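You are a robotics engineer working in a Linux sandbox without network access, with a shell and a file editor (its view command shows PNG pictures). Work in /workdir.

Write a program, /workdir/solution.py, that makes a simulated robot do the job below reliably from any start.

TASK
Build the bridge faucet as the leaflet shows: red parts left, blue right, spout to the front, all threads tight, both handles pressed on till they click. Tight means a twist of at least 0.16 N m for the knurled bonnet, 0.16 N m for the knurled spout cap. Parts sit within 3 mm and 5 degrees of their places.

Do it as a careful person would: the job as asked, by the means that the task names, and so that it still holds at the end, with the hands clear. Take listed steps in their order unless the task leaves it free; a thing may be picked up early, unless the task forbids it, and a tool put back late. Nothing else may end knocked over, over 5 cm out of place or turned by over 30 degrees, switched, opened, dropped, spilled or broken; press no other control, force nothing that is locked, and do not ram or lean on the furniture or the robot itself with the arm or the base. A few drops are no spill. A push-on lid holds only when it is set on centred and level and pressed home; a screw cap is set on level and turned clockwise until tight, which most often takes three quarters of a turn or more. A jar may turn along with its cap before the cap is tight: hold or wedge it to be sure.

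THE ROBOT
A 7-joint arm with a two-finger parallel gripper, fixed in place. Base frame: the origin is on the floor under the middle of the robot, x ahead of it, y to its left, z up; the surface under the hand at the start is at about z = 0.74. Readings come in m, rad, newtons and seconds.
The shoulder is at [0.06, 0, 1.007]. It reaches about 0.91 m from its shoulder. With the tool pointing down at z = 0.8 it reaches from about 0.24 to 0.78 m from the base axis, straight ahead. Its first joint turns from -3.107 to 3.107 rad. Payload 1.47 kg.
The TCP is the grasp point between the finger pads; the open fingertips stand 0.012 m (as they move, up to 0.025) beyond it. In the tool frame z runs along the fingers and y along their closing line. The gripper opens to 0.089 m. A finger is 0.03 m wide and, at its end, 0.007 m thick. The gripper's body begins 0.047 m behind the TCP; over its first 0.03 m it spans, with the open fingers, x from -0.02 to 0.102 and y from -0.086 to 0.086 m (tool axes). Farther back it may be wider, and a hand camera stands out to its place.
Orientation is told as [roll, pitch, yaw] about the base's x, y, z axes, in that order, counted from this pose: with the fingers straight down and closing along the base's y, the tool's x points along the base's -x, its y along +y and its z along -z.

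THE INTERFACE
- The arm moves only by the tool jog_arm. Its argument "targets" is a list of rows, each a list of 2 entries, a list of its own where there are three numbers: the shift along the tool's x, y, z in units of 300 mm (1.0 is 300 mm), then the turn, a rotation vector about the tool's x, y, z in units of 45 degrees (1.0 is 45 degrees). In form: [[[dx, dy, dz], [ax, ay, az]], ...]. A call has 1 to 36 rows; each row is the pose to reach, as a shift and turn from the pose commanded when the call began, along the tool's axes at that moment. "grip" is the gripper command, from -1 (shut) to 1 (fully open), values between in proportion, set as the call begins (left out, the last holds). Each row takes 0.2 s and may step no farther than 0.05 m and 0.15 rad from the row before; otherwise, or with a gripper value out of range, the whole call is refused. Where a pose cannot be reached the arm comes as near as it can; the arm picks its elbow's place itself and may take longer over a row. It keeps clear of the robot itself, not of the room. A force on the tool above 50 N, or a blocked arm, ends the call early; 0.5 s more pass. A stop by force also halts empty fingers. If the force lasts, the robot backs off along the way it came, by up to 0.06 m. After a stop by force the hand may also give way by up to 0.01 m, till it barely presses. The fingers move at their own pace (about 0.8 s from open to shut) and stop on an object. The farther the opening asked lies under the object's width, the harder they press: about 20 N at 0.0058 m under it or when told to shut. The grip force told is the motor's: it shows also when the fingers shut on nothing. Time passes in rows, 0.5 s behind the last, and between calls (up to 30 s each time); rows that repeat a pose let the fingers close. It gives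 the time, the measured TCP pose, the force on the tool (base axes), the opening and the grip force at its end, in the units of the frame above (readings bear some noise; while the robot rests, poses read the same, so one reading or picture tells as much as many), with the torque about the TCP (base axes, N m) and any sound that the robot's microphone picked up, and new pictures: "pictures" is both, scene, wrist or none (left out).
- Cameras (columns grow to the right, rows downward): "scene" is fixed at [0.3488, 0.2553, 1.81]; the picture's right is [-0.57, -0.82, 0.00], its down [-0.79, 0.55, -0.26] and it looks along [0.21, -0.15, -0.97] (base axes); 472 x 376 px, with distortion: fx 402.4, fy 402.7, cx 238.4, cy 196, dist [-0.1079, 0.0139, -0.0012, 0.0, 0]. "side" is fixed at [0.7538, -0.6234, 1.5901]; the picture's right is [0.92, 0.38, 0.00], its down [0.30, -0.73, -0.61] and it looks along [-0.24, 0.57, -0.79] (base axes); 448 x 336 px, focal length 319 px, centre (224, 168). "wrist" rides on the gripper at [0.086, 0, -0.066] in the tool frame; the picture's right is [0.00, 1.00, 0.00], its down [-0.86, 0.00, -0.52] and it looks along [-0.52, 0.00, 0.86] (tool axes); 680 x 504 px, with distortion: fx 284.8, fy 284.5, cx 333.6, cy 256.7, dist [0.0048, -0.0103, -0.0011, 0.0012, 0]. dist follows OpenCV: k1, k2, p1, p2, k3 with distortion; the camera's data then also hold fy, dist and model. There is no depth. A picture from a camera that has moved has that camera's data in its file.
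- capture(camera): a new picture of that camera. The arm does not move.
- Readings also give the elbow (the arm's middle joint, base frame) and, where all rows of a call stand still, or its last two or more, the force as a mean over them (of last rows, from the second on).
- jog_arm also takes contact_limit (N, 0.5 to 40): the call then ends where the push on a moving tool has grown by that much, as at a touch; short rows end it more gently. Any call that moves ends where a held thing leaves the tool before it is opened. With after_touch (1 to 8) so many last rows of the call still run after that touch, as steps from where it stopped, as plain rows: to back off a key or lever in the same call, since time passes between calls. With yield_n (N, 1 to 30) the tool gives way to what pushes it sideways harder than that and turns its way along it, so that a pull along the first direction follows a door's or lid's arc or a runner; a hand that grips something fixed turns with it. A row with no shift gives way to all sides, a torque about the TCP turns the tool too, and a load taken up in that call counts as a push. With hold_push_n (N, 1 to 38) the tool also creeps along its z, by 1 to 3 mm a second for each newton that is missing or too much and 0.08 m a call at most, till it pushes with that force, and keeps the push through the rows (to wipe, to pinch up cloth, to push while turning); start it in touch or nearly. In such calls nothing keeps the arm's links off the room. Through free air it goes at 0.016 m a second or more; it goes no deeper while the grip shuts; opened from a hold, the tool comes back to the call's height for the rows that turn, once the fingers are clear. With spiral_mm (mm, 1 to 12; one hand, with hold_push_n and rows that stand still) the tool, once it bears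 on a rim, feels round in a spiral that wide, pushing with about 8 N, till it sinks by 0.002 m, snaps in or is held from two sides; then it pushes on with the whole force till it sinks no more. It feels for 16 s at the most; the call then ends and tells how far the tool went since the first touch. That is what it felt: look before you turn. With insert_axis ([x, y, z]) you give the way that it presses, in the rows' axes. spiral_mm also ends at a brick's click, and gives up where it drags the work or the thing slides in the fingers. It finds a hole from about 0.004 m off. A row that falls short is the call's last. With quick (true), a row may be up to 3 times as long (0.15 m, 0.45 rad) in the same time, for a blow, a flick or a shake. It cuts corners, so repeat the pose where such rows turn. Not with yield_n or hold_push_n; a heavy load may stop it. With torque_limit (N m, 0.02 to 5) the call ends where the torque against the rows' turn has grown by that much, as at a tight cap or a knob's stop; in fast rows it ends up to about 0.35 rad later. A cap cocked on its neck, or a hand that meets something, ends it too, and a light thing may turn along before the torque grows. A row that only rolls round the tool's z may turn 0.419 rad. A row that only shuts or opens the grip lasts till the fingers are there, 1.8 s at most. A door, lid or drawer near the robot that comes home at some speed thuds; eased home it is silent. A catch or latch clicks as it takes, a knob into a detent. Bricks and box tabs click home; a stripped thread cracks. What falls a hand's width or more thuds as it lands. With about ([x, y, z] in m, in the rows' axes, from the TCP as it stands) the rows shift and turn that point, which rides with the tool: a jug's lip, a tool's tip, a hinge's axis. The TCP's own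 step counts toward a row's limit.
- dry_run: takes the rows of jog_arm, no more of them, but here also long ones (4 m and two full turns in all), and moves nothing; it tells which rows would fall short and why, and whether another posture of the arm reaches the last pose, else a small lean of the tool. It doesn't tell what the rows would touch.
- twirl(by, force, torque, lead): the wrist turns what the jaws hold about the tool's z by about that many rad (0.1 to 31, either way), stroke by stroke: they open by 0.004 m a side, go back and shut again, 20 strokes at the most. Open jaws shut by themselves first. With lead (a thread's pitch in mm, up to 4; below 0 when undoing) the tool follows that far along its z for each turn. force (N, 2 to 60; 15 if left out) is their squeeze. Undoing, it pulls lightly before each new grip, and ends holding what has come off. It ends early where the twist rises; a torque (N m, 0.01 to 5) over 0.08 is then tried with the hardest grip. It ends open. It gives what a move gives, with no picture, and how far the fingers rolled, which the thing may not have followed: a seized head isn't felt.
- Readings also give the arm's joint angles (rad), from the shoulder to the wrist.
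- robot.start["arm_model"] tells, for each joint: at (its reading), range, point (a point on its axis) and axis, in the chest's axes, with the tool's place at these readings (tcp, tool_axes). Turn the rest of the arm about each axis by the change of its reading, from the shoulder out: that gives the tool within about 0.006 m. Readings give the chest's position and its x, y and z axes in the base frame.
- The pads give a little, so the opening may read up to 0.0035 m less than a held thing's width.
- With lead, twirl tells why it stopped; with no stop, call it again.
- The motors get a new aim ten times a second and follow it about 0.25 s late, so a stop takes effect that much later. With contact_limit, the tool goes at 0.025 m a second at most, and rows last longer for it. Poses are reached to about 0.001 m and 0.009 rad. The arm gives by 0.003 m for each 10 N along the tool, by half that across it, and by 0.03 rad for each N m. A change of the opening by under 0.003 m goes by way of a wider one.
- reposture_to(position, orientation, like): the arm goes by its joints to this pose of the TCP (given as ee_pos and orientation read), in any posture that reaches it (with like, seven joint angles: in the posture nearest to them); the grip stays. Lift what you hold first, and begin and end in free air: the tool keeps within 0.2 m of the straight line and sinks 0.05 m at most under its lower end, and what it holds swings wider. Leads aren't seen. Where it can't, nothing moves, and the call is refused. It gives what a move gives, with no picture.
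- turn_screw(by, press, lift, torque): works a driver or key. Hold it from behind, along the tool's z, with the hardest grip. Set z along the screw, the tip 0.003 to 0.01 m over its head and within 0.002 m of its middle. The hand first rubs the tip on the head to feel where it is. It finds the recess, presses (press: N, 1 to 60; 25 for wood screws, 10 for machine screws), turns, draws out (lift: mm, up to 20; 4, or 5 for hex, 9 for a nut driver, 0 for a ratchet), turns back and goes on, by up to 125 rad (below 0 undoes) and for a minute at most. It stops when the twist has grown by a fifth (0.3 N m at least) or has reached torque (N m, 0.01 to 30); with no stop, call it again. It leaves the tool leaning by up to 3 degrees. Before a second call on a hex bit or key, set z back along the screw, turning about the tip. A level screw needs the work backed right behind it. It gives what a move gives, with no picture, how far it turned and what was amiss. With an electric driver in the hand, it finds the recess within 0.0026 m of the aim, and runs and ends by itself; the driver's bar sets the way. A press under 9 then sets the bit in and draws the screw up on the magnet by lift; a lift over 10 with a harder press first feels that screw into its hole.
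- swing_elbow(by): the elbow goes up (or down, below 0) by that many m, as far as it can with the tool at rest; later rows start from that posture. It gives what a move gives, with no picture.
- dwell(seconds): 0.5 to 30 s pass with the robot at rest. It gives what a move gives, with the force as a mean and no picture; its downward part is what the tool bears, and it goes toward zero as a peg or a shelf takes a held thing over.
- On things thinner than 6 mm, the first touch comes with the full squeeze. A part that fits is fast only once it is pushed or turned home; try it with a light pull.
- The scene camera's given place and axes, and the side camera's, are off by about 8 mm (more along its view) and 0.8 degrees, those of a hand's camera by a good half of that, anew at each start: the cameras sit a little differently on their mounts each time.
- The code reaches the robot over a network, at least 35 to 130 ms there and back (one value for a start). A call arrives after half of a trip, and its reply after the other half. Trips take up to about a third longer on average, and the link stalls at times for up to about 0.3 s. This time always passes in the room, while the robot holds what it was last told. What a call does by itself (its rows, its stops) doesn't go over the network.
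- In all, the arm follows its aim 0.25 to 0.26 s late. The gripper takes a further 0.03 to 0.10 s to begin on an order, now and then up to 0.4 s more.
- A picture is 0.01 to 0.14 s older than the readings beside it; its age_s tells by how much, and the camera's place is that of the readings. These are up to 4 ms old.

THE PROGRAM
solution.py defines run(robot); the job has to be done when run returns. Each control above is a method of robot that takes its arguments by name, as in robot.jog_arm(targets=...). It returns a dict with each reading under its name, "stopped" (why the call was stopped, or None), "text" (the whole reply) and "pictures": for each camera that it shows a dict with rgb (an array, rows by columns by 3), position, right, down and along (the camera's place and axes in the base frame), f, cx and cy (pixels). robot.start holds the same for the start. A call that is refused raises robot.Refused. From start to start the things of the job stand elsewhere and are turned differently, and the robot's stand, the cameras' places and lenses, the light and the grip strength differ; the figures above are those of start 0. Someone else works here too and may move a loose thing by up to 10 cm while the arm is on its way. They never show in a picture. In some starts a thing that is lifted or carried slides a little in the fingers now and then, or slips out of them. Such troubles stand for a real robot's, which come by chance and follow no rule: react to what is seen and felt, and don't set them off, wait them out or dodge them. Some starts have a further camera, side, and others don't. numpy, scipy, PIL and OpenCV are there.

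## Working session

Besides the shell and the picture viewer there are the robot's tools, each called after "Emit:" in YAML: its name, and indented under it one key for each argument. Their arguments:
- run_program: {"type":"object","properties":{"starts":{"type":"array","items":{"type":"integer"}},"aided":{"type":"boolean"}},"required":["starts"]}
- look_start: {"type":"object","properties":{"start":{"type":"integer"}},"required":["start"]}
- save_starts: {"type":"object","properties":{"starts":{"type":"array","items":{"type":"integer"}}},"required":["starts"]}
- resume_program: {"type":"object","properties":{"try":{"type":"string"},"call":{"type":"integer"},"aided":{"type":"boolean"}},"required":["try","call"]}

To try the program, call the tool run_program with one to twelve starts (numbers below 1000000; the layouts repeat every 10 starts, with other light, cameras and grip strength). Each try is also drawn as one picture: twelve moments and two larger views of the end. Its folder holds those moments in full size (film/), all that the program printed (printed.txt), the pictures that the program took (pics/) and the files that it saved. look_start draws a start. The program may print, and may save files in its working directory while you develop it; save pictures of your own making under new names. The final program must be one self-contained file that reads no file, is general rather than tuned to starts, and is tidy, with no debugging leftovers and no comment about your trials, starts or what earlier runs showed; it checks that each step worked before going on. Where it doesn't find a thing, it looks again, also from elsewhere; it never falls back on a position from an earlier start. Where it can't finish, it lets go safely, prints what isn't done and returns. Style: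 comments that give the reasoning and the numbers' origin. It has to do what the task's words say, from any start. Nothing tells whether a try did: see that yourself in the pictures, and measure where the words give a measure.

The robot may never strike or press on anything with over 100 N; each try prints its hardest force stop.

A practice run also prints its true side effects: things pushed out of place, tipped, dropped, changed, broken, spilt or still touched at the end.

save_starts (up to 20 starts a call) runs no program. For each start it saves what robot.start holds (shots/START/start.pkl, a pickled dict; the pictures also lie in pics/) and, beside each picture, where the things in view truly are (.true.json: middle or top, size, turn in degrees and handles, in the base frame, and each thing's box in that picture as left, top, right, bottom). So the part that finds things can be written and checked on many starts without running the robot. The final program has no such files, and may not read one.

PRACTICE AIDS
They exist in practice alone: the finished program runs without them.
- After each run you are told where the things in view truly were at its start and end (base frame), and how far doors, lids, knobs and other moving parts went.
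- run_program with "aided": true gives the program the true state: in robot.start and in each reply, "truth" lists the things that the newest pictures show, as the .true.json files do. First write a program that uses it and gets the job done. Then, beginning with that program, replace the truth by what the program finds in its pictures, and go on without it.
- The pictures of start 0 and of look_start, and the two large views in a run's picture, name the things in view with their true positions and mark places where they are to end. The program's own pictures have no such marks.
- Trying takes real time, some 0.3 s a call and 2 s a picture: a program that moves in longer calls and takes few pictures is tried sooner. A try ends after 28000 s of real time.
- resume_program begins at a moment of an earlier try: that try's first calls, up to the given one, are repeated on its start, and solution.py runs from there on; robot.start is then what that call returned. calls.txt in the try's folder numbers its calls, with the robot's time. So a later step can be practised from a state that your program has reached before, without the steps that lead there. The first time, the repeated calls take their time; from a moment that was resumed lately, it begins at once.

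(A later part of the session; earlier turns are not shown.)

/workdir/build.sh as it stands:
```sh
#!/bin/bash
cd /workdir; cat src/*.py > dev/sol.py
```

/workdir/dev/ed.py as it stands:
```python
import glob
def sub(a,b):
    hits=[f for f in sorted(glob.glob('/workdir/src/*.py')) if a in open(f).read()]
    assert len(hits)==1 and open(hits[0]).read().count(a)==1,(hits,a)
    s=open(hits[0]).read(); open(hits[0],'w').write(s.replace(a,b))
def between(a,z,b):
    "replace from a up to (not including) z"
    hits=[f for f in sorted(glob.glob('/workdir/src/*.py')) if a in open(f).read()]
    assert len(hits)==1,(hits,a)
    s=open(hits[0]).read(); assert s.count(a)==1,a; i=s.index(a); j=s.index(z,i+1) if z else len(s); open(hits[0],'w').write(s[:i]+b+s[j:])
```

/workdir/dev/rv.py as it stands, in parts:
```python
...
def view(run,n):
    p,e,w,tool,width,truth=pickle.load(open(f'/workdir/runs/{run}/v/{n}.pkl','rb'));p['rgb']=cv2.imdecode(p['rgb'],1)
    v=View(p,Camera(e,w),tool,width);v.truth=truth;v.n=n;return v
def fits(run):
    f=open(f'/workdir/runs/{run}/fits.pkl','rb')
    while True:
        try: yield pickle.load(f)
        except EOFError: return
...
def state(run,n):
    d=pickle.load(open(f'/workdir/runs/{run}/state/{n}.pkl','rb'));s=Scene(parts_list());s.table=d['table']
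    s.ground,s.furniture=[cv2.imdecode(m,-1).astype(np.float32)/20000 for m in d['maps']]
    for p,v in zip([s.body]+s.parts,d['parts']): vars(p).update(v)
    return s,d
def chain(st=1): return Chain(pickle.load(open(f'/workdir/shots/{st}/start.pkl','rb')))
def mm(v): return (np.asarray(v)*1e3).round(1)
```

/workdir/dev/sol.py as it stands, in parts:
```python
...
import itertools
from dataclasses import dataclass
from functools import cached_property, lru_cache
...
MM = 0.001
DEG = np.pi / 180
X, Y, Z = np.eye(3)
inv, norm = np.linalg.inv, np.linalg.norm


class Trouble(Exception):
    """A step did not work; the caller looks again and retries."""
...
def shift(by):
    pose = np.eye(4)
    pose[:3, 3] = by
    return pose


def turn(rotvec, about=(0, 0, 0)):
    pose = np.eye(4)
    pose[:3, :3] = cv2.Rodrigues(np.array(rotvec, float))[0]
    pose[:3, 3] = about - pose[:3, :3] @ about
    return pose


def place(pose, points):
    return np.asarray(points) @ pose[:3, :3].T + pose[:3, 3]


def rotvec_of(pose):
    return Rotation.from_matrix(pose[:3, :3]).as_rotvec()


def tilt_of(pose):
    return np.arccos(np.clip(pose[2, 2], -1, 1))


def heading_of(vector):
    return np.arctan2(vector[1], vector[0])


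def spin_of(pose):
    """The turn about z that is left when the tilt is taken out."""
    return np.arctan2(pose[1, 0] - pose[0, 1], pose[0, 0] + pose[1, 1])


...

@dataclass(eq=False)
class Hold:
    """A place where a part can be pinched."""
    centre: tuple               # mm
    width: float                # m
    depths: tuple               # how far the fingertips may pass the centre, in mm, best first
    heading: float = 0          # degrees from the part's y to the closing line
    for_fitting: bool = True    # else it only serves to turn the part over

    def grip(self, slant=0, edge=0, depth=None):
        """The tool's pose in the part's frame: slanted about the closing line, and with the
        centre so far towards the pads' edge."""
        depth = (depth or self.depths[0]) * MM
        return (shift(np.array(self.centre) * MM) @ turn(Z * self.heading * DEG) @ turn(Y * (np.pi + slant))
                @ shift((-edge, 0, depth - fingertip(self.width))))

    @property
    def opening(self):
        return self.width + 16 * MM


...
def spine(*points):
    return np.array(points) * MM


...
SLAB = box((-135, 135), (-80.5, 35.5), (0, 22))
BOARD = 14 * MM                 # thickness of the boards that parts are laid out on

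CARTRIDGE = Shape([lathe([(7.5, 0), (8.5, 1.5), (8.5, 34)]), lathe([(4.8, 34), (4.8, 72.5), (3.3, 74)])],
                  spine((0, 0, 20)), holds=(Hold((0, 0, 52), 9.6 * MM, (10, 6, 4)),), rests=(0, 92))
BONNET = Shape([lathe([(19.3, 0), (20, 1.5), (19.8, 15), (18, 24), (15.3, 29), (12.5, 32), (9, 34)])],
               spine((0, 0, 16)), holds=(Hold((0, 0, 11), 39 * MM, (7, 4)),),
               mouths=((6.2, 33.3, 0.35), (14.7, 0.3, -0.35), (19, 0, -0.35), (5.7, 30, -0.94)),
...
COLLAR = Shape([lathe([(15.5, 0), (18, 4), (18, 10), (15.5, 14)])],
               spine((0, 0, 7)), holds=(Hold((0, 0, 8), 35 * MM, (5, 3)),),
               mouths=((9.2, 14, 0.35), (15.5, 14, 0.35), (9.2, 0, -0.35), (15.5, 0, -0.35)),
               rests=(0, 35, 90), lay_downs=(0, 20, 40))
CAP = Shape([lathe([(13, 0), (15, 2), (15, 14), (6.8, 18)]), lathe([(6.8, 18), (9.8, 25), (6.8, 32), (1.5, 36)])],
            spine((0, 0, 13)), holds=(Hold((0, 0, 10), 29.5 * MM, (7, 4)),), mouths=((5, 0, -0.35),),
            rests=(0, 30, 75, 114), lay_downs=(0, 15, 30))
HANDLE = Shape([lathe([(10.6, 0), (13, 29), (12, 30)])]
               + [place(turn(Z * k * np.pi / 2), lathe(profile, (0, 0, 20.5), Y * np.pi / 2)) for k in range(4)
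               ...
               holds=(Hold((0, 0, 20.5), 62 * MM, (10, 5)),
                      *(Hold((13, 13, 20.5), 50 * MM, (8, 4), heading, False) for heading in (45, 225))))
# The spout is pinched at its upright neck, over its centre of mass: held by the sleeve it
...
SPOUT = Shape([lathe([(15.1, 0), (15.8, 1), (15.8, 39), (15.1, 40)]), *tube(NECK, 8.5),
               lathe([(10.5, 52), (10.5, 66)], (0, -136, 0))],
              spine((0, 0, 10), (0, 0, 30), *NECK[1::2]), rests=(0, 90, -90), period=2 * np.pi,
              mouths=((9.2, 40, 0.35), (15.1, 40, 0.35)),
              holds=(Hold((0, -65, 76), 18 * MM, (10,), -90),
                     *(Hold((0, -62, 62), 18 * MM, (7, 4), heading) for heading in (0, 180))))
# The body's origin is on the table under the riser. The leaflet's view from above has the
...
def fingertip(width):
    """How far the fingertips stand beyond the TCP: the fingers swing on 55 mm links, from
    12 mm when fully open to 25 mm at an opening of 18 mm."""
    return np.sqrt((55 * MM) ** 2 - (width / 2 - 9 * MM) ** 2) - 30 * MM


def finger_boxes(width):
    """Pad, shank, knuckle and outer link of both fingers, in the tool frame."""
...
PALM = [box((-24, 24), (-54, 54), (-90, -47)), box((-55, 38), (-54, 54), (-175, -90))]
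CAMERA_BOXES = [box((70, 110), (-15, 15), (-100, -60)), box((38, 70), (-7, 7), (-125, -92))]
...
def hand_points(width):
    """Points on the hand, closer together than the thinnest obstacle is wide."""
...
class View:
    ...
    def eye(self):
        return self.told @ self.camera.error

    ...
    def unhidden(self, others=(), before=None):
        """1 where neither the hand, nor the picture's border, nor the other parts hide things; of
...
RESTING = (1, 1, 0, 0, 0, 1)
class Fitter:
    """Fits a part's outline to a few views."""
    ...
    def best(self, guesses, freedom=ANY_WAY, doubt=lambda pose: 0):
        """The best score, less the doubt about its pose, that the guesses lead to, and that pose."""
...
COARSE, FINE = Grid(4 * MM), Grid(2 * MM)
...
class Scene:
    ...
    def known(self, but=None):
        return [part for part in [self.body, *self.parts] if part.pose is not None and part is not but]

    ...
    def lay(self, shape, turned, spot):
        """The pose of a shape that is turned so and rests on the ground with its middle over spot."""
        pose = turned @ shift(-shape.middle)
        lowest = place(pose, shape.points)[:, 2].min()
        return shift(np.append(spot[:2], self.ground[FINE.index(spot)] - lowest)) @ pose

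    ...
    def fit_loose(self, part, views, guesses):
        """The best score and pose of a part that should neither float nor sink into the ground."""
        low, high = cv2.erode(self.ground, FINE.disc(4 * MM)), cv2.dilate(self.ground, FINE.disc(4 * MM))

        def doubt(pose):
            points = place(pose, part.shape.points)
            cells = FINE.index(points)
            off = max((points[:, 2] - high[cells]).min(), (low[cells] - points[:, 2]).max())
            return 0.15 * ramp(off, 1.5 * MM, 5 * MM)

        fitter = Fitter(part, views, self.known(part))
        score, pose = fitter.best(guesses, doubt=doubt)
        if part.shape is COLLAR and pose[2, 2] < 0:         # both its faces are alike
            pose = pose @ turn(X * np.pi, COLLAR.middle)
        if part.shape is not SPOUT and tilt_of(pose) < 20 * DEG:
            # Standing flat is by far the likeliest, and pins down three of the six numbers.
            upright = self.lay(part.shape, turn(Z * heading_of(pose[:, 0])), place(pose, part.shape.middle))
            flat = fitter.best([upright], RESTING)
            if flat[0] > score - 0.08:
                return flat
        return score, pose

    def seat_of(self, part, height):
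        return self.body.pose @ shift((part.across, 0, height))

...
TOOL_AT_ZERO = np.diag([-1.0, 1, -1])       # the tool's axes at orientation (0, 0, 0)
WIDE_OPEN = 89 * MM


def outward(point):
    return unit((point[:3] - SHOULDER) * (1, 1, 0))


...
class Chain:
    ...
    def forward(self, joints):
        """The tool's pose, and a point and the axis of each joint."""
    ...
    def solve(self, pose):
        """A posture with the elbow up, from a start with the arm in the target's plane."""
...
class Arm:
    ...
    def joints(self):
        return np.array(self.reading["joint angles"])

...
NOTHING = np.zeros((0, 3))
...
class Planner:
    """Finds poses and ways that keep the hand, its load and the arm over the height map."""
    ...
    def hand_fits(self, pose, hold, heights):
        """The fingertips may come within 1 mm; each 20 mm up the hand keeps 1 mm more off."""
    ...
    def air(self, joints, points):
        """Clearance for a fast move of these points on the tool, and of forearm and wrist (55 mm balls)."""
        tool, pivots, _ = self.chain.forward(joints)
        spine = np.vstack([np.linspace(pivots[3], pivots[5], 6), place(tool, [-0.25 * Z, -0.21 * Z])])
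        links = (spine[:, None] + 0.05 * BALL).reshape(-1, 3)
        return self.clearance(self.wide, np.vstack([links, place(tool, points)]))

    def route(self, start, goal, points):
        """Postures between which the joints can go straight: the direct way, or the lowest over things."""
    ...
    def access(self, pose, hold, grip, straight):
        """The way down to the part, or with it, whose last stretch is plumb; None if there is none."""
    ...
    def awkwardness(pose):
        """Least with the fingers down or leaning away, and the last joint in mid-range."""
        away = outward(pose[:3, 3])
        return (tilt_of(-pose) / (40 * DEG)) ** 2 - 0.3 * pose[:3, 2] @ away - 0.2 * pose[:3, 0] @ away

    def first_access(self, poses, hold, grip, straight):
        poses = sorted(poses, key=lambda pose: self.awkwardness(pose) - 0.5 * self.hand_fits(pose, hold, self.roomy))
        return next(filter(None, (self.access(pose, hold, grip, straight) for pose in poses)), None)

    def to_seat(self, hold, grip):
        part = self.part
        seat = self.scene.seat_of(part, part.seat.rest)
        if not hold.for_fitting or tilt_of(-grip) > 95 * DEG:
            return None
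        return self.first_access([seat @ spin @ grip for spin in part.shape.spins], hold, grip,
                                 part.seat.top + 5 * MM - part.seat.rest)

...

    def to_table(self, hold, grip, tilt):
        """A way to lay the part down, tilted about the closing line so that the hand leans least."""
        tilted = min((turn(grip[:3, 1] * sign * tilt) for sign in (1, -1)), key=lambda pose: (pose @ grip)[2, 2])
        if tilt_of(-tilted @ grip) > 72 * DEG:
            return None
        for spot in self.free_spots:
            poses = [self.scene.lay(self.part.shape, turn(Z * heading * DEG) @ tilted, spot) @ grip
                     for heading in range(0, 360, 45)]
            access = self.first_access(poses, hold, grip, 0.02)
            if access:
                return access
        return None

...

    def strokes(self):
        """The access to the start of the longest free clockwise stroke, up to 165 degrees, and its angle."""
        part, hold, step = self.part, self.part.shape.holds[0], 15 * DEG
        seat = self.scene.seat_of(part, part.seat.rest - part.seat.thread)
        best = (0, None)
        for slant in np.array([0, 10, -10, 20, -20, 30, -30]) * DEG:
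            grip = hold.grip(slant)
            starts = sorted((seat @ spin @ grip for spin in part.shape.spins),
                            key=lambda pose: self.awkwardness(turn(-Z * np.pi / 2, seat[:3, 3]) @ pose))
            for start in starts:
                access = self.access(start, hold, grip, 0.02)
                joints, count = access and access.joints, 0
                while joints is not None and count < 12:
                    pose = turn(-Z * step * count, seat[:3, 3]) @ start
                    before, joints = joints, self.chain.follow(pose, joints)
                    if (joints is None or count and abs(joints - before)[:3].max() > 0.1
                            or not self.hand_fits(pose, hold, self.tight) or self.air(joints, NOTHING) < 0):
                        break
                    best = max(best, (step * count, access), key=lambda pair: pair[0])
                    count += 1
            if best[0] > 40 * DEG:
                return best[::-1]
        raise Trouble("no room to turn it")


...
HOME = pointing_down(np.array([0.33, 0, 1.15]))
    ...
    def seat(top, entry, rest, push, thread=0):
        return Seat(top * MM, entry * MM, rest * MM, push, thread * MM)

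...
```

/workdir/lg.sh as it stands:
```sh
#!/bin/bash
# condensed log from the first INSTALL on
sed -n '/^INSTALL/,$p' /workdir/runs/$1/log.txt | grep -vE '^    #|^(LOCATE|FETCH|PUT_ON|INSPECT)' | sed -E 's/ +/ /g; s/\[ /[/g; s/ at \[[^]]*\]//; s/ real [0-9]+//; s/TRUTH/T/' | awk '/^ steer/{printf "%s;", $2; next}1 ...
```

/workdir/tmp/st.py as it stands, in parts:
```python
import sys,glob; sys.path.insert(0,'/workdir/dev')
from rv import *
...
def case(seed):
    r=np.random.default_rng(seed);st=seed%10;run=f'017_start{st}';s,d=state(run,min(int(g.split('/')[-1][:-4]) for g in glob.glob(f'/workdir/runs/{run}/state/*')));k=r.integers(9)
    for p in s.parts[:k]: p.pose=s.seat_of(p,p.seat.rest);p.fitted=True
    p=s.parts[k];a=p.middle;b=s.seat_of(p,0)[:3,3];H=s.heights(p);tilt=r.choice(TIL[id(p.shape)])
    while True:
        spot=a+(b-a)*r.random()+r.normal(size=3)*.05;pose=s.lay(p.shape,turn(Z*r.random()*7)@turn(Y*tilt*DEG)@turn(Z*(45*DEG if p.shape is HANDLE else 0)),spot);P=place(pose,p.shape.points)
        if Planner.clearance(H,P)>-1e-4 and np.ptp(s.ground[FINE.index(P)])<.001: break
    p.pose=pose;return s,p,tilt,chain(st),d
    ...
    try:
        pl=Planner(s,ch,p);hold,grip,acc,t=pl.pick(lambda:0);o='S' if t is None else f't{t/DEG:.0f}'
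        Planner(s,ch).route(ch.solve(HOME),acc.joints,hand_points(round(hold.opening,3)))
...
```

View /workdir/tmp/m.png

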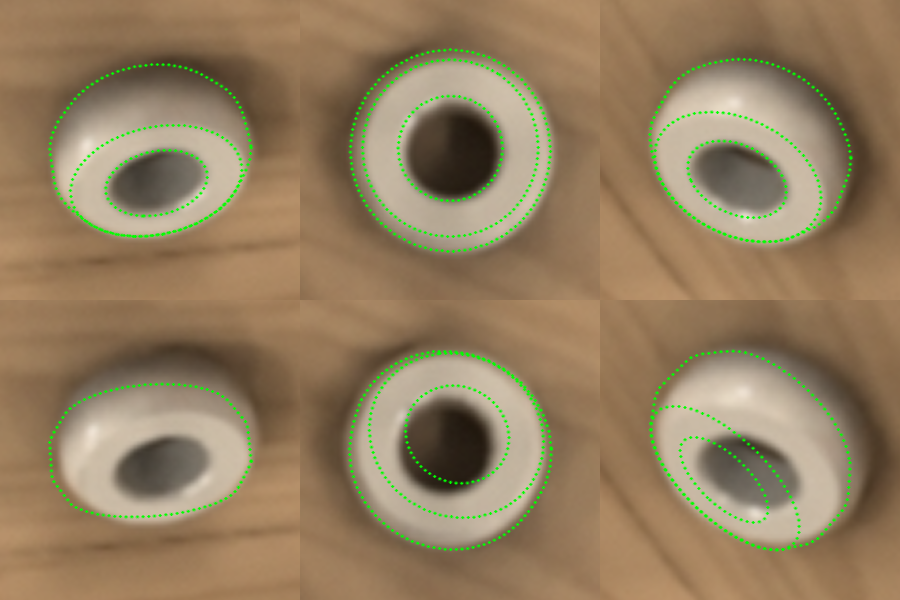

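```bash
cd /workdir && cat > tmp/e1.py <<'EOF'
import sys; sys.path.insert(0,'/workdir/dev')
from ed import *
sub("if part.shape is not SPOUT and tilt_of(pose) < 20 * DEG:","if part.shape is not SPOUT:")
sub("from dataclasses import dataclass","from dataclasses import dataclass, replace")
between('''    heading: float = 0          # degrees from''','''

@dataclass(eq=False)
class Shape''','''    turned: tuple = (0, 0, 0)   # rotation vector in degrees that takes the part's y to the closing line
    for_fitting: bool = True    # else it only serves to turn the part over or get it out of a corner
    slack: float = 16 * MM      # how much wider the fingers open to get round it

    def grip(self, slant=0, edge=0, depth=None):
        """The tool's pose in the part's frame: slanted about the closing line, and with the
        centre so far towards the pads' edge."""
        depth = (depth or self.depths[0]) * MM
        return (shift(np.array(self.centre) * MM) @ turn(np.array(self.turned) * DEG) @ turn(Y * (np.pi + slant))
                @ shift((-edge, 0, depth - fingertip(self.width))))

    @property
    def opening(self):
        return min(self.width + self.slack, WIDE_OPEN)


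def spare_hold(height, width, turned=(0, 0, 0)):
    return Hold((0, 0, height), width * MM, (7, 3), turned, for_fitting=False)
''')
sub("WIDE_OPEN = 89 * MM\n","")
sub("X, Y, Z = np.eye(3)\n","X, Y, Z = np.eye(3)\nWIDE_OPEN = 89 * MM\n")
sub("""spine((0, 0, 20)), holds=(Hold((0, 0, 52), 9.6 * MM, (10, 6, 4)),), rests=(0, 92))""",
"""spine((0, 0, 20)), rests=(0, 92),
                  holds=(Hold((0, 0, 52), 9.6 * MM, (10, 6, 3)), spare_hold(20, 17), spare_hold(37, 74, END_TO_END)))""")
sub("holds=(Hold((0, 0, 11), 39 * MM, (7, 4)),),","holds=(Hold((0, 0, 11), 39 * MM, (7, 4)), spare_hold(17, 34, END_TO_END)),")
sub("holds=(Hold((0, 0, 8), 35 * MM, (5, 3)),),","holds=(Hold((0, 0, 8), 35 * MM, (5, 3)), spare_hold(7, 14, END_TO_END)),")
sub("""holds=(Hold((0, 0, 10), 29.5 * MM, (7, 4)),), mouths=((5, 0, -0.35),),
            rests""","""mouths=((5, 0, -0.35),),
            holds=(Hold((0, 0, 10), 29.5 * MM, (7, 4)), spare_hold(25, 19.5), spare_hold(18, 36, END_TO_END)),
            rests""")
sub("(8, 4), heading, False) for","(8, 4), (0, 0, heading), False) for")
sub("18 * MM, (10,), -90),","18 * MM, (10,), (0, 0, -90)),")
sub("(7, 4), heading) for","(7, 4), (0, 0, heading)) for")
sub("BOARD = 14 * MM                 # thickness of the boards that parts are laid out on\n","BOARD = 14 * MM                 # thickness of the boards that parts are laid out on\nEND_TO_END = (90, 0, 0)\n")
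between('''    def to_table(self, hold, grip, tilt):''','''    def strokes(self):''','''    def to_table(self, hold, grip, lying):
        """A way to lay the part down on a free spot, tilted as in the given pose."""
        if tilt_of(-lying @ grip) > 72 * DEG:
            return None
        for spot in self.free_spots:
            poses = [self.scene.lay(self.part.shape, turn(Z * heading * DEG) @ turn(rotvec_of(lying)), spot) @ grip
                     for heading in range(0, 360, 45)]
            if access := self.first_access(poses, hold, grip, 0.02):
                return access
        return None

    def grips(self, hold):
        """Every grip in which the hand touches the part with its pads alone, and its demerit."""
        boxes = np.array(finger_boxes(hold.width + 3 * MM) + PALM + CAMERA_BOXES)
        for slant, edge, depth in itertools.product(range(-150, 151, 10) if hold.turned != END_TO_END else [0],
                                                    (0, -9 * MM, 9 * MM), hold.depths):
            grip = hold.grip(slant * DEG, edge, depth)
            points = place(shift(-3 * MM * Z) @ inv(grip), self.part.shape.points)[:, None]
            if not ((points > boxes.min(1)) & (points < boxes.max(1))).all(2).any():
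                yield grip, (slant / 40) ** 2 + abs(slant) / 60 + 60 * abs(edge) + 0.6 * hold.depths.index(depth)

    def pick(self, shuffle):
        """The best hold, grip and access from which the part can go straight to its seat, else to
        the table in a better pose, else to a freer spot; and in those cases how it is to lie."""
        part, options = self.part, []
        pose = part.pose
        if not part.shape.period:       # so that one of the spins has a level closing line
            level = np.cross(Z, pose[:3, 2] + 0.001 * outward(part.middle))
            pose = pose @ turn(Z * (heading_of(level @ pose[:3, :3]) - np.pi / 2))
        for wide in part.shape.holds:
            narrow = replace(wide, slack=6 * MM)
            for (grip, demerit), spin in itertools.product(self.grips(wide), part.shape.spins):
                tool = pose @ spin @ grip
                if tilt_of(-tool) < 70 * DEG and abs(tool[2, 1]) < 0.55 and self.hand_fits(tool, narrow, self.tight):
                    hold = wide if self.hand_fits(tool, wide, self.tight) else narrow
                    cost = (demerit + self.awkwardness(tool) + abs(tool[2, 1]) + shuffle() + 1.5 * (hold is narrow)
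                            - 0.8 * self.hand_fits(tool, hold, self.roomy))
                    options.append((cost, hold, grip, tool))
        options.sort(key=lambda option: option[0])
        # It may stand on a 34 mm peg or in a 14 mm holder.
        straight = 0.04 if part.shape in (SPOUT, COLLAR) else 0.02
        if part.fitted:
            straight = max(0.02, self.scene.table + part.seat.top + 8 * MM - pose[2, 3])
        reach = lru_cache(None)(lambda index: self.access(options[index][3], *options[index][1:3], straight))

        def lying(grip, tool, tilt):
            """Turned about the closing line, to the side on which the hand leans least."""
            if tilt == "as it is":
                return tool @ inv(grip)
            return min((turn(grip[:3, 1] * sign * tilt * DEG) for sign in (1, -1)), key=lambda way: (way @ grip)[2, 2])

        tilts = [tilt for tilt in part.shape.lay_downs if tilt == 0 or tilt * DEG < tilt_of(pose) - 0.2]
        for tilt in [None, *tilts, "as it is"]:
            tried = set()
            for index, (_, hold, grip, tool) in enumerate(options):
                if id(grip) not in tried and reach(index):
                    tried.add(id(grip))
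                    way = None if tilt is None else lying(grip, tool, tilt)
                    if self.to_seat(hold, grip) if way is None else self.to_table(hold, grip, way):
                        return hold, grip, reach(index), way
        raise Trouble("no way to grip it")

''')
EOF
python3 tmp/e1.py && ./build.sh && sed -i "s|f't{t/DEG:.0f}'|f't{tilt_of(t)/DEG:.0f}h{[h.centre for h in p.shape.holds].index(hold.centre)}'|" tmp/st.py && (python3 tmp/st.py 0 120 > tmp/o1 & python3 tmp/st.py 120 240 > tmp/o2; wait; cat tmp/o1 tmp/o2)
```

```text
('bonnet', 0) {'S': 6}
('bonnet', 90) {'S': 3}
('bonnet', 148) {'t90h0': 5, 'FAIL21r': 1, 't30h0': 2}
('cap', 0) {'S': 8}
('cap', 114) {'t30h0': 2, 'FAIL5': 1, 't114h0': 2, 'S': 1, 'FAIL100': 1}
('cartridge', 90) {'S': 19, 't90h2': 2, 't90h1': 3, 'FAIL79': 1, 'FAIL94': 1, 'FAIL107': 1}
('collar', 0) {'S': 19}
('handle', 0) {'S': 6}
('handle', 50) {'t0h1': 14}
('handle', 180) {'t180h1': 1, 'FAIL15r': 1, 't180h0': 2, 't75h1': 3, 't75h0': 2}
('spout', -93) {'S': 8}
('spout', 93) {'S': 2, 't93h1': 3}
time 0.7382396201292674 1.4925882816314697
('bonnet', 0) {'S': 8}
('bonnet', 90) {'S': 8, 'FAIL154': 1}
('bonnet', 148) {'S': 3, 't30h0': 1, 't90h0': 9}
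('cap', 0) {'S': 7}
('cap', 114) {'S': 1, 't114h0': 1, 'FAIL175': 1, 'FAIL181': 1, 't30h0': 1, 'FAIL217': 1}
('cartridge', 90) {'t90h1': 2, 'S': 14, 't90h2': 1, 'FAIL212': 1, 'FAIL214': 1}
('collar', 0) {'S': 16}
('handle', 0) {'S': 7}
('handle', 50) {'t0h1': 7}
('handle', 180) {'t75h0': 5, 't75h1': 9, 't180h0': 1, 't180h1': 1}
('spout', -93) {'S': 7}
('spout', 93) {'S': 2, 't93h1': 3}
time 0.7192674537499746 1.4881606101989746
```

```bash
cd /workdir && cat > tmp/rt.py <<'EOF'
import sys; sys.path.insert(0,'/workdir/tmp')
from st import *
for seed in (15,21):
    s,p,tilt,ch,d=case(seed);pl=Planner(s,ch,p);hold,grip,acc,t=pl.pick(lambda:0)
    p0=Planner(s,ch);hp=hand_points(round(hold.opening,3))
    print(seed,mm(p.middle),acc.joints.round(2),'air',p0.air(acc.joints,hp),p0.air(acc.joints,NOTHING),tilt_of(-acc.path[0])/DEG)
    try: p0.route(ch.solve(HOME),acc.joints,hp);print('ok1')
    except Trouble: print('no1')
    a2=pl.to_table(hold,grip,t);pts=np.vstack([hand_points(hold.width),place(inv(grip),p.shape.points)]);print(a2.joints.round(2),pl.air(acc.joints,pts),pl.air(a2.joints,pts))
EOF
python3 tmp/rt.py
```

```text
15 [ 482.9 -204.5  765.9] [-1.08  0.7   0.76  2.82  0.32 -1.36 -0.43] air 0.021997203992528136 0.0883439511400943 60.00000000000001
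no1
[ 0.07 -0.26  0.45  2.8  -1.97  0.28 -0.71] 0.034128169078742054 0.011272021121305986
21 [ 390.1 -204.6  760.7] [-0.9   0.63  0.04  1.68  0.43  1.75 -2.74] air 0.0273507544063043 0.14291577704415837 58.000025170104564
ok1Traceback (most recent call last):
  File "/workdir/tmp/rt.py", line 9, in <module>
    a2=pl.to_table(hold,grip,t);pts=np.vstack([hand_points(hold.width),place(inv(grip),p.shape.points)]);print(a2.joints.round(2),pl.air(acc.joints,pts),pl.air(a2.joints,pts))
  File "/workdir/dev/sol.py", line 1079, in to_table
    if tilt_of(-lying @ grip) > 72 * DEG:
               ^^^^^^
TypeError: bad operand type for unary -: 'NoneType'
```

```bash
cd /workdir && cat > tmp/rt.py <<'EOF'
import sys; sys.path.insert(0,'/workdir/tmp')
from st import *
import sol
old=Planner.air
def air(s,j,p):
    r=old(s,j,p)
    if r<=0 and ON:
        tool,piv,_=s.chain.forward(j);P=place(tool,p);c=P[:,2]-s.wide[FINE.index(P)];print('  q',j.round(1),'tcp',mm(tool[:3,3]).round(),'worst',mm(P[c.argmin()]).round(),round(c.min(),3),round(r,3))
    return r
Planner.air=air
for seed in (15,21):
    ON=0
    s,p,tilt,ch,d=case(seed);pl=Planner(s,ch,p);hold,grip,acc,t=pl.pick(lambda:0)
    a2=pl.to_table(hold,grip,t) if t is not None else pl.to_seat(hold,grip);print(seed,acc.joints.round(1),a2.joints.round(1),ch.solve(HOME).round(1));ON=1
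    try:
        Planner(s,ch).route(ch.solve(HOME),acc.joints,hand_points(round(hold.opening,3)))
        pl.route(acc.joints,a2.joints,np.vstack([hand_points(hold.width),place(inv(grip),p.shape.points)]))
    except Trouble: print('no')
print(ch.low,ch.high)
EOF
python3 tmp/rt.py
```

```text
15 [-1.1  0.7  0.8  2.8  0.3 -1.4 -0.4] [ 0.1 -0.3  0.4  2.8 -2.   0.3 -0.7] [-0.  -0.6 -0.   2.1 -0.   1.7  0. ]
  q [-0.4 -0.1  0.3  2.4  0.1  0.5 -0.2] tcp [554. -58. 944.] worst [546. -98. 920.] -0.005 -0.005
  q [-0.4 -0.1  0.3  2.4  0.1  0.5 -0.2] tcp [554. -58. 944.] worst [546. -98. 920.] -0.005 -0.005
  q [-0.6 -0.2  0.5  2.5  0.2  0.4 -0.1] tcp [541. -60. 947.] worst [ 531. -100.  923.] -0.002 -0.002
  q [-0.6 -0.2  0.5  2.5  0.2  0.4 -0.1] tcp [541. -60. 947.] worst [ 531. -100.  923.] -0.002 -0.002
  q [-0.4 -0.1  0.3  2.4  0.1  0.5 -0.2] tcp [554. -58. 944.] worst [546. -98. 920.] -0.005 -0.005
  q [-1.  -0.4  0.7  2.9 -0.  -0.4  0.2] tcp [ 480. -180.  964.] worst [ 470. -212.  942.] 0.144 -0.02
  q [-1.  -0.4  0.7  2.9 -0.  -0.4  0.2] tcp [ 480. -180.  964.] worst [ 470. -212.  942.] 0.144 -0.02
  q [-0.4 -0.1  0.3  2.4  0.1  0.5 -0.2] tcp [554. -58. 944.] worst [546. -98. 920.] -0.005 -0.005
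  q [-0.7 -0.6  0.3  2.8 -0.2 -0.1  0.3] tcp [ 466. -183. 1033.] worst [ 459. -218. 1017.] 0.219 -0.0
  q [-0.7 -0.6  0.3  2.8 -0.2 -0.1  0.3] tcp [ 466. -183. 1033.] worst [ 459. -218. 1017.] 0.219 -0.0
  q [-0.4 -0.1  0.3  2.4  0.1  0.5 -0.2] tcp [554. -58. 944.] worst [546. -98. 920.] -0.005 -0.005
  q [-0.8 -0.1  0.4  2.8  0.  -0.6 -0. ] tcp [ 507. -198.  953.] worst [ 508. -122.  968.] 0.068 -0.002
  q [-0.8 -0.1  0.4  2.8  0.  -0.6 -0. ] tcp [ 507. -198.  953.] worst [ 508. -122.  968.] 0.068 -0.002
  q [-0.5 -0.1  0.3  2.4  0.1  0.4 -0.2] tcp [570. -66. 938.] worst [ 558. -111.  922.] -0.003 -0.003
  q [-0.9  0.3  0.6  2.8  0.2 -0.9 -0.3] tcp [ 508. -203.  884.] worst [ 510. -127.  900.] -0.0 -0.0
  q [-0.9  0.3  0.6  2.8  0.2 -0.9 -0.3] tcp [ 508. -203.  884.] worst [ 510. -127.  900.] -0.0 -0.0
  q [-0.9  0.3  0.6  2.8  0.2 -0.9 -0.3] tcp [ 508. -203.  884.] worst [ 510. -127.  900.] -0.0 -0.0
no
21 [-0.9  0.6  0.   1.7  0.4  1.8 -2.7] [-0.9 -0.3 -0.2  2.8  1.4  1.8  0.4] [-0.  -0.6 -0.   2.1  0.   1.7 -0. ]
  q [-0.9  0.4 -0.   2.   0.7  1.8 -1.9] tcp [ 386. -165.  908.] worst [ 389. -143.  883.] 0.106 -0.078
  q [-0.9  0.3 -0.   2.   0.7  1.8 -1.9] tcp [ 386. -165.  935.] worst [ 389. -142.  910.] 0.133 -0.067
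  q [-0.9  0.4 -0.   2.   0.7  1.8 -1.9] tcp [ 386. -165.  908.] worst [ 389. -143.  883.] 0.106 -0.078
  q [-0.9  0.3 -0.   2.   0.7  1.8 -1.9] tcp [ 386. -165.  935.] worst [ 389. -142.  910.] 0.133 -0.067
  q [-0.9  0.3 -0.   1.9  0.7  1.9 -1.9] tcp [ 387. -167.  983.] worst [ 389. -142.  959.] 0.182 -0.071
  q [-0.9  0.4 -0.   2.   0.7  1.8 -1.9] tcp [ 386. -165.  908.] worst [ 389. -143.  883.] 0.106 -0.078
  q [-0.9  0.3 -0.   1.9  0.7  1.9 -1.9] tcp [ 387. -167.  983.] worst [ 389. -142.  959.] 0.182 -0.071
  q [-0.9  0.2 -0.   1.8  0.7  2.  -1.8] tcp [ 389. -169. 1036.] worst [ 390. -142. 1013.] 0.236 -0.023
  q [-0.9  0.4 -0.   2.   0.7  1.8 -1.9] tcp [ 386. -166.  908.] worst [ 388. -141.  884.] 0.107 -0.077
  q [-0.9  0.2 -0.   1.8  0.7  2.  -1.8] tcp [ 389. -170. 1036.] worst [ 390. -142. 1013.] 0.237 -0.022
  q [-0.9  0.2 -0.   1.7  0.8  2.2 -1.7] tcp [ 394. -169. 1089.] worst [ 439. -231. 1056.] 0.288 -0.008
  q [-0.9  0.3 -0.   2.   0.7  1.8 -1.8] tcp [ 394. -173.  930.] worst [ 400. -144.  907.] 0.13 -0.049
  q [-0.9 -0.  -0.1  2.   0.9  2.1 -1. ] tcp [ 391. -130. 1121.] worst [ 389. -127. 1083.] 0.307 -0.014
  q [-0.9  0.2 -0.   1.7  0.9  2.2 -1.3] tcp [ 403. -165. 1140.] worst [ 434. -229. 1093.] 0.325 -0.002
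  q [-0.9  0.3 -0.   2.   0.7  1.8 -1.7] tcp [ 405. -176.  955.] worst [ 438. -247.  926.] 0.158 -0.021
  q [-0.9 -0.3 -0.2  2.8  1.4  1.8  0.5] tcp [ 373.  -63. 1044.] worst [ 374.  -46. 1023.] 0.097 -0.002
  q [-0.9 -0.3 -0.2  2.8  1.4  1.8  0.5] tcp [ 373.  -63. 1044.] worst [ 374.  -46. 1023.] 0.097 -0.002
no
[-2.95433 -1.92458 -2.95433  0.04764 -2.95433 -1.55806 -2.95433] [2.95433 1.95949 2.95433 3.05905 2.95433 3.00669 2.95433]
```

```bash
cd /workdir && for s in 1 2 6 7 8 9; do echo "== $s"; ./lg.sh 017_start$s | sed -n '/^INSTALL.* spout$/,/^INSTALL.*cap/p' | sed -E 's/ held//; s/tilt //g; s/dyaw //' | cut -c1-130 | head -$([ $s = 1 ] && echo 14 || echo 5); done
```

```text
== 1
INSTALL #396 spout
 loose spout v[70, 71, 72] 1.12 1.9 T d[1.1 1.5 -0.9] 2 -0.4
 pick hold 0 slant 0 grip [-0. -65. 91.] tool2 then None
1; v74 0.31 1.5 T d[0.6 2.2 -0.7] 2 0.8 moved [0.4 0.1 -0.4] 0.3
 v75 0.27 0.3 T d[0.3 1.9 -1. ] 1 0.7 moved [0.2 -0. -0.3] 0.2 seat [0.4 -1.4 202.3] spin -0.3
1; v76 0.28 0.4 T d[1. 1.4 -1.1] 1 0.7 moved [-0.3 -0.1 0.3] -0.2 seat [-0.6 -0.6 164.6] spin -0.3
 v77 0.27 0.2 T d[1.1 1.6 -1.4] 1 -0.3 moved [-0.3 0. 0.3] -0.2 seat [-0.6 -0.2 168.5] spin -0.3
5; v78 0.27 0.2 T d[0.5 2. -1.2] 2 0.2 moved [-0.1 0.4 0. ] -0.1 seat [1.4 0.5 165.8] spin 0.2
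 v79 0.27 0.1 T d[0.3 0.9 -1.4] 2 0.3 moved [-0.2 0. 0.2] -0.1 seat [1. 0.3 169.6] spin 0.3
1; v80 0.28 0.4 T d[0.3 1. -1. ] 2 -0.2 moved [0.3 -0. -0.2] 0.2 seat [0.5 0.9 165.4] spin -0.2
 v81 0.28 0.3 T d[0.3 1.2 -0.9] 2 -0.2 moved [0.1 -0. -0. ] 0.1 seat [0.5 0.9 169.4] spin -0.2
5; v82 0.28 0.6 T d[0.2 1.2 -0.4] 3 -0.1 moved [0.5 0.3 -0.3] 0.3 seat [0. 1.1 165.1] spin -0.1
 v83 0.28 0.5 T d[0.7 1.2 -1. ] 3 -0.1 moved [-0.1 -0.1 0.1] -0.1 seat [-0.5 1. 168.5] spin -0.1
2; v84 0.28 0.3 T d[1.1 1.2 -0.6] 3 -0.1 moved [0.4 -0. -0.2] 0.2 seat [0.2 -0.2 164.7] spin -0.1
== 2
INSTALL #370 spout
 loose spout v[69, 70, 71] 1.13 2.0 T d[0.6 1.4 -1.2] 2 0.0
 pick hold 0 slant 0 grip [-0. -65. 91.] tool2 then None
2; v73 0.28 2.3 T d[-0.2 1.9 -1.5] 2 -0.2 moved [-0.1 0.2 0. ] -0.0
 v74 0.20 0.6 T d[-0.7 0.6 -1.3] 0 -0.1 moved [-0.8 -0. 0.6] -0.6 seat [-0.9 -0.4 202.6] spin 0.3
== 6
INSTALL #346 spout
 loose spout v[62, 63, 64] 1.10 2.1 T d[-0.1 -1.1 -1.7] 2 0.2
 pick hold 0 slant 0 grip [-0. -65. 91.] tool2 then None
3; v66 0.29 2.0 T d[-0.1 -0.9 -2.3] 2 0.2 moved [0.6 0.3 -0.5] 0.4
 v67 0.22 0.2 T d[-0. -1.6 -2.1] 0 0.1 moved [-0. 0.2 -0.1] -0.0 seat [-0.1 1. 206.5] spin -0.2
== 7
INSTALL #373 spout
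 loose spout v[63, 64, 65] 1.11 2.0 T d[0.2 -0.9 -1.2] 2 0.2
 pick hold 0 slant 0 grip [-0. -65. 91.] tool2 then None
2; v67 0.26 1.9 T d[0.3 -0.1 -1.2] 2 0.1 moved [0.4 -0.4 -0.3] 0.3
 v68 0.24 0.2 T d[0.8 -1.6 -1.6] 0 0.1 moved [-0. 0. -0.1] -0.0 seat [1.6 1.1 201.9] spin -0.0
== 8
INSTALL #429 spout
 loose spout v[83, 84, 85] 1.08 1.6 T d[0.7 -1.4 -0.7] 2 0.6
 pick hold 0 slant 0 grip [-0. -65. 91.] tool2 then None
1; v87 0.26 2.1 T d[1.5 -1.7 -1.2] 2 0.7 moved [1.2 0.1 -0.9] 0.9
 v88 0.19 0.6 T d[0.8 -1.7 -1.4] 1 0.6 moved [-0.8 0. 0.7] -0.6 seat [-1.5 -0.3 203.8] spin 0.3
== 9
INSTALL #435 spout
 loose spout v[79, 80, 81] 1.11 1.9 T d[0.8 0.7 -1.3] 2 -0.2
 pick hold 0 slant 0 grip [-0. -65. 91.] tool2 then None
1; v83 0.29 2.3 T d[0.4 1.9 -1.5] 2 -0.1 moved [0.4 0.2 -0.3] 0.3
 v84 0.23 0.3 T d[-0.2 0.5 -1.9] 0 -0.2 moved [-0.5 0. 0.3] -0.3 seat [0.7 1. 204.5] spin 0.3
```

```bash
cd /workdir && cat > tmp/bd.py <<'EOF'
import sys,glob; sys.path.insert(0,'/workdir/dev')
from rv import *
cv2.setNumThreads(1)
for run in sys.argv[1:]:
    s,d=state(run,min(int(g.split('/')[-1][:-4]) for g in glob.glob(f'/workdir/runs/{run}/state/*')));b=s.body;b0=b.pose;o='';h='';last=None;cnt=0
    for name,held,ns,g,pose,bp in fits(run):
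        if name=='faucet body': continue
        p=next(p for p in s.parts if p.name==name);p.pose=pose
        cnt=cnt+1 if held else 0
        if held and cnt!=2: continue
        V=[view(run,n) for n in ns];f=Fitter(b,V);f.unhidden=[v.unhidden(s.known(b)) for v in V]
        sc,q=f.best([b.pose],RESTING);rel=inv(b0)@q
        if held: r2=inv(b.pose@shift(X*p.across))@q@shift(X*p.across);h+=f' {sc:.2f}{mm(r2[:2,3])}'
        else:
            b.pose=q;off=(inv(s.seat_of(p,0))@pose)[:2,3];o+=f'\n   {name[:12]:12s} {sc:.2f} {mm(rel[:2,3])} {spin_of(rel)/DEG:.2f} part off {mm(off)} was {mm((inv(b0@shift(X*p.across))@pose)[:2,3])}'
    print(run,o,'\n  hover',h)
EOF
python3 tmp/bd.py 017_start2 017_start7 > tmp/o1 & python3 tmp/bd.py 017_start8 > tmp/o2; wait; cat tmp/o1 tmp/o2
```

```text
017_start2 
   red cartridg 0.88 [ 0.7 -0.1] -0.04 part off [-1.5 -0.1] was [-0.7 -0.1]
   blue cartrid 0.87 [-0.4  0.1] -0.03 part off [ 1.  -0.3] was [ 0.5 -0.3]
   left bonnet  0.87 [ 0.7 -0.4] -0.05 part off [-0.1  0.2] was [ 0.7 -0.1]
   left bonnet  0.88 [ 0.6 -0.6] -0.00 part off [0. 0.] was [ 0.6 -0.5]
   right bonnet 0.91 [-0.6 -0.2] 0.08 part off [1.5 0.6] was [0.9 0.5]
   right bonnet 0.91 [-0.5 -0.1] 0.03 part off [0.7 0.4] was [0.2 0.3]
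   collar       0.91 [ 0.2 -0.4] 0.13 part off [ 0.  -0.6] was [ 0.2 -1. ]
   spout        0.94 [-0.4 -0.2] 0.12 part off [0.  0.5] was [-0.4  0.3]
   spout cap    0.93 [-0.  -0.1] 0.07 part off [-0.1  0.1] was [-0.1 -0.1]
   spout cap    0.94 [-0.2 -0.2] 0.06 part off [ 0.7 -0.4] was [ 0.6 -0.6]
   red handle   0.87 [ 1.1 -0.5] -0.10 part off [-0.6 -0. ] was [ 0.4 -0.4]
   blue handle  0.78 [-0.6 -0.6] 0.32 part off [1.  0.1] was [0.5 0.1] 
  hover  0.56[ 1.1 -0.3] 0.50[-0.6  0.4] 0.82[ 1.8 -0.2] 0.52[-0.2  0.4] 0.73[ 2.2 -0.4] 0.75[-0.8 -0.2] 0.66[0.4 0.6] 0.50[ 1.7 -0.4] 0.20[0.1 0.5]
017_start7 
   red cartridg 0.89 [ 0.4 -0.2] -0.10 part off [-0.4  0.2] was [0.  0.1]
   blue cartrid 0.85 [-0.3 -0.2] -0.07 part off [0.5 0.8] was [0.2 0.5]
   left bonnet  0.92 [0.1 0.1] -0.20 part off [ 0.5 -0.8] was [ 0.6 -0.3]
   left bonnet  0.93 [-0.  -0.1] -0.05 part off [ 0.2 -0.3] was [ 0.2 -0.3]
   right bonnet 0.84 [-0.4 -0.1] 0.07 part off [ 0.7 -1.2] was [ 0.3 -1.2]
   right bonnet 0.81 [-0.5 -0.3] 0.25 part off [ 0.5 -0.6] was [ 0.  -0.4]
   collar       0.75 [-0.4  0.6] -0.14 part off [-0.2 -0.9] was [-0.6 -0.3]
   spout        0.90 [-1.   0.5] 0.26 part off [ 0.5 -0. ] was [-0.5  0.4]
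   spout cap    0.91 [-0.7 -0.1] 0.22 part off [ 0.5 -0.4] was [-0.2 -0.6]
   spout cap    0.90 [-0.6  0.5] 0.04 part off [ 0.7 -1.5] was [ 0. -1.]
   red handle   0.75 [ 0.5 -0.7] -0.86 part off [-0.5 -0.7] was [-0.   0.1]
   blue handle  0.83 [-1.6 -0.1] 0.61 part off [ 1.5 -1.1] was [-0.1 -0.1] 
  hover  0.81[ 1.3 -0.4] 0.79[-0.2 -0.2] 0.80[ 1.5 -0.4] 0.83[ 0.1 -0.4] 0.86[ 0.2 -0.4] 0.74[ 1.  -1.3] 0.64[ 1.2 -1.4] 0.80[ 1.5 -0.7] 0.68[-1.6  0.9]
017_start8 
   red cartridg 0.70 [ 0.3 -0.2] -0.60 part off [-1.  -0.5] was [-0.7  0.3]
   blue cartrid 0.81 [-0.1 -0.1] -0.17 part off [0.1 0.2] was [-0.  -0.2]
   left bonnet  0.68 [ 0.3 -0.8] -0.59 part off [-1.5 -0.6] was [-1.2 -0.4]
   left bonnet  0.71 [ 0.3 -0.9] -0.48 part off [-0.7 -0.2] was [-0.4 -0.3]
   right bonnet 0.80 [-0.4 -0.4] -0.04 part off [-0.5 -0.2] was [-1.  -0.7]
   right bonnet 0.82 [-0.5 -0.2] -0.24 part off [0.2 0.5] was [-0.3 -0.2]
   collar       0.74 [-0.3 -0.4] -0.14 part off [-0.2 -1. ] was [-0.5 -1.4]
   collar       0.79 [-0.2 -0.3] -0.15 part off [ 0.  -0.5] was [-0.2 -0.9]
   collar       0.77 [-0.2 -0.4] -0.23 part off [-0.5  1. ] was [-0.7  0.6]
   spout        0.84 [0.3 0.2] -0.14 part off [0.1 0.5] was [0.4 0.7]
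   spout cap    0.83 [ 0.2 -0.9] -0.44 part off [-1.3  0.9] was [-1.1  0.1]
   spout cap    0.82 [-0.1 -1. ] -0.47 part off [-1.1  0.7] was [-1.2 -0.3]
   red handle   0.68 [ 1.  -1.5] -0.75 part off [-1.4  0.3] was [-0.4  0.1]
   blue handle  0.78 [-0.9 -1. ] -0.24 part off [0.2 1.5] was [-0.7  0.1] 
  hover  0.43[-0.1 -0.1] 0.67[-1.7  0.3] 0.56[-0.4 -0.4] 0.64[-1.9  0.9] 0.09[0.6 0.6] 0.88[-0.5  0.2] 0.65[-0.7 -0.6] 0.00[-0.  0.] 0.29[-1.2  0.2] 0.29[-2.9  2.2]
```

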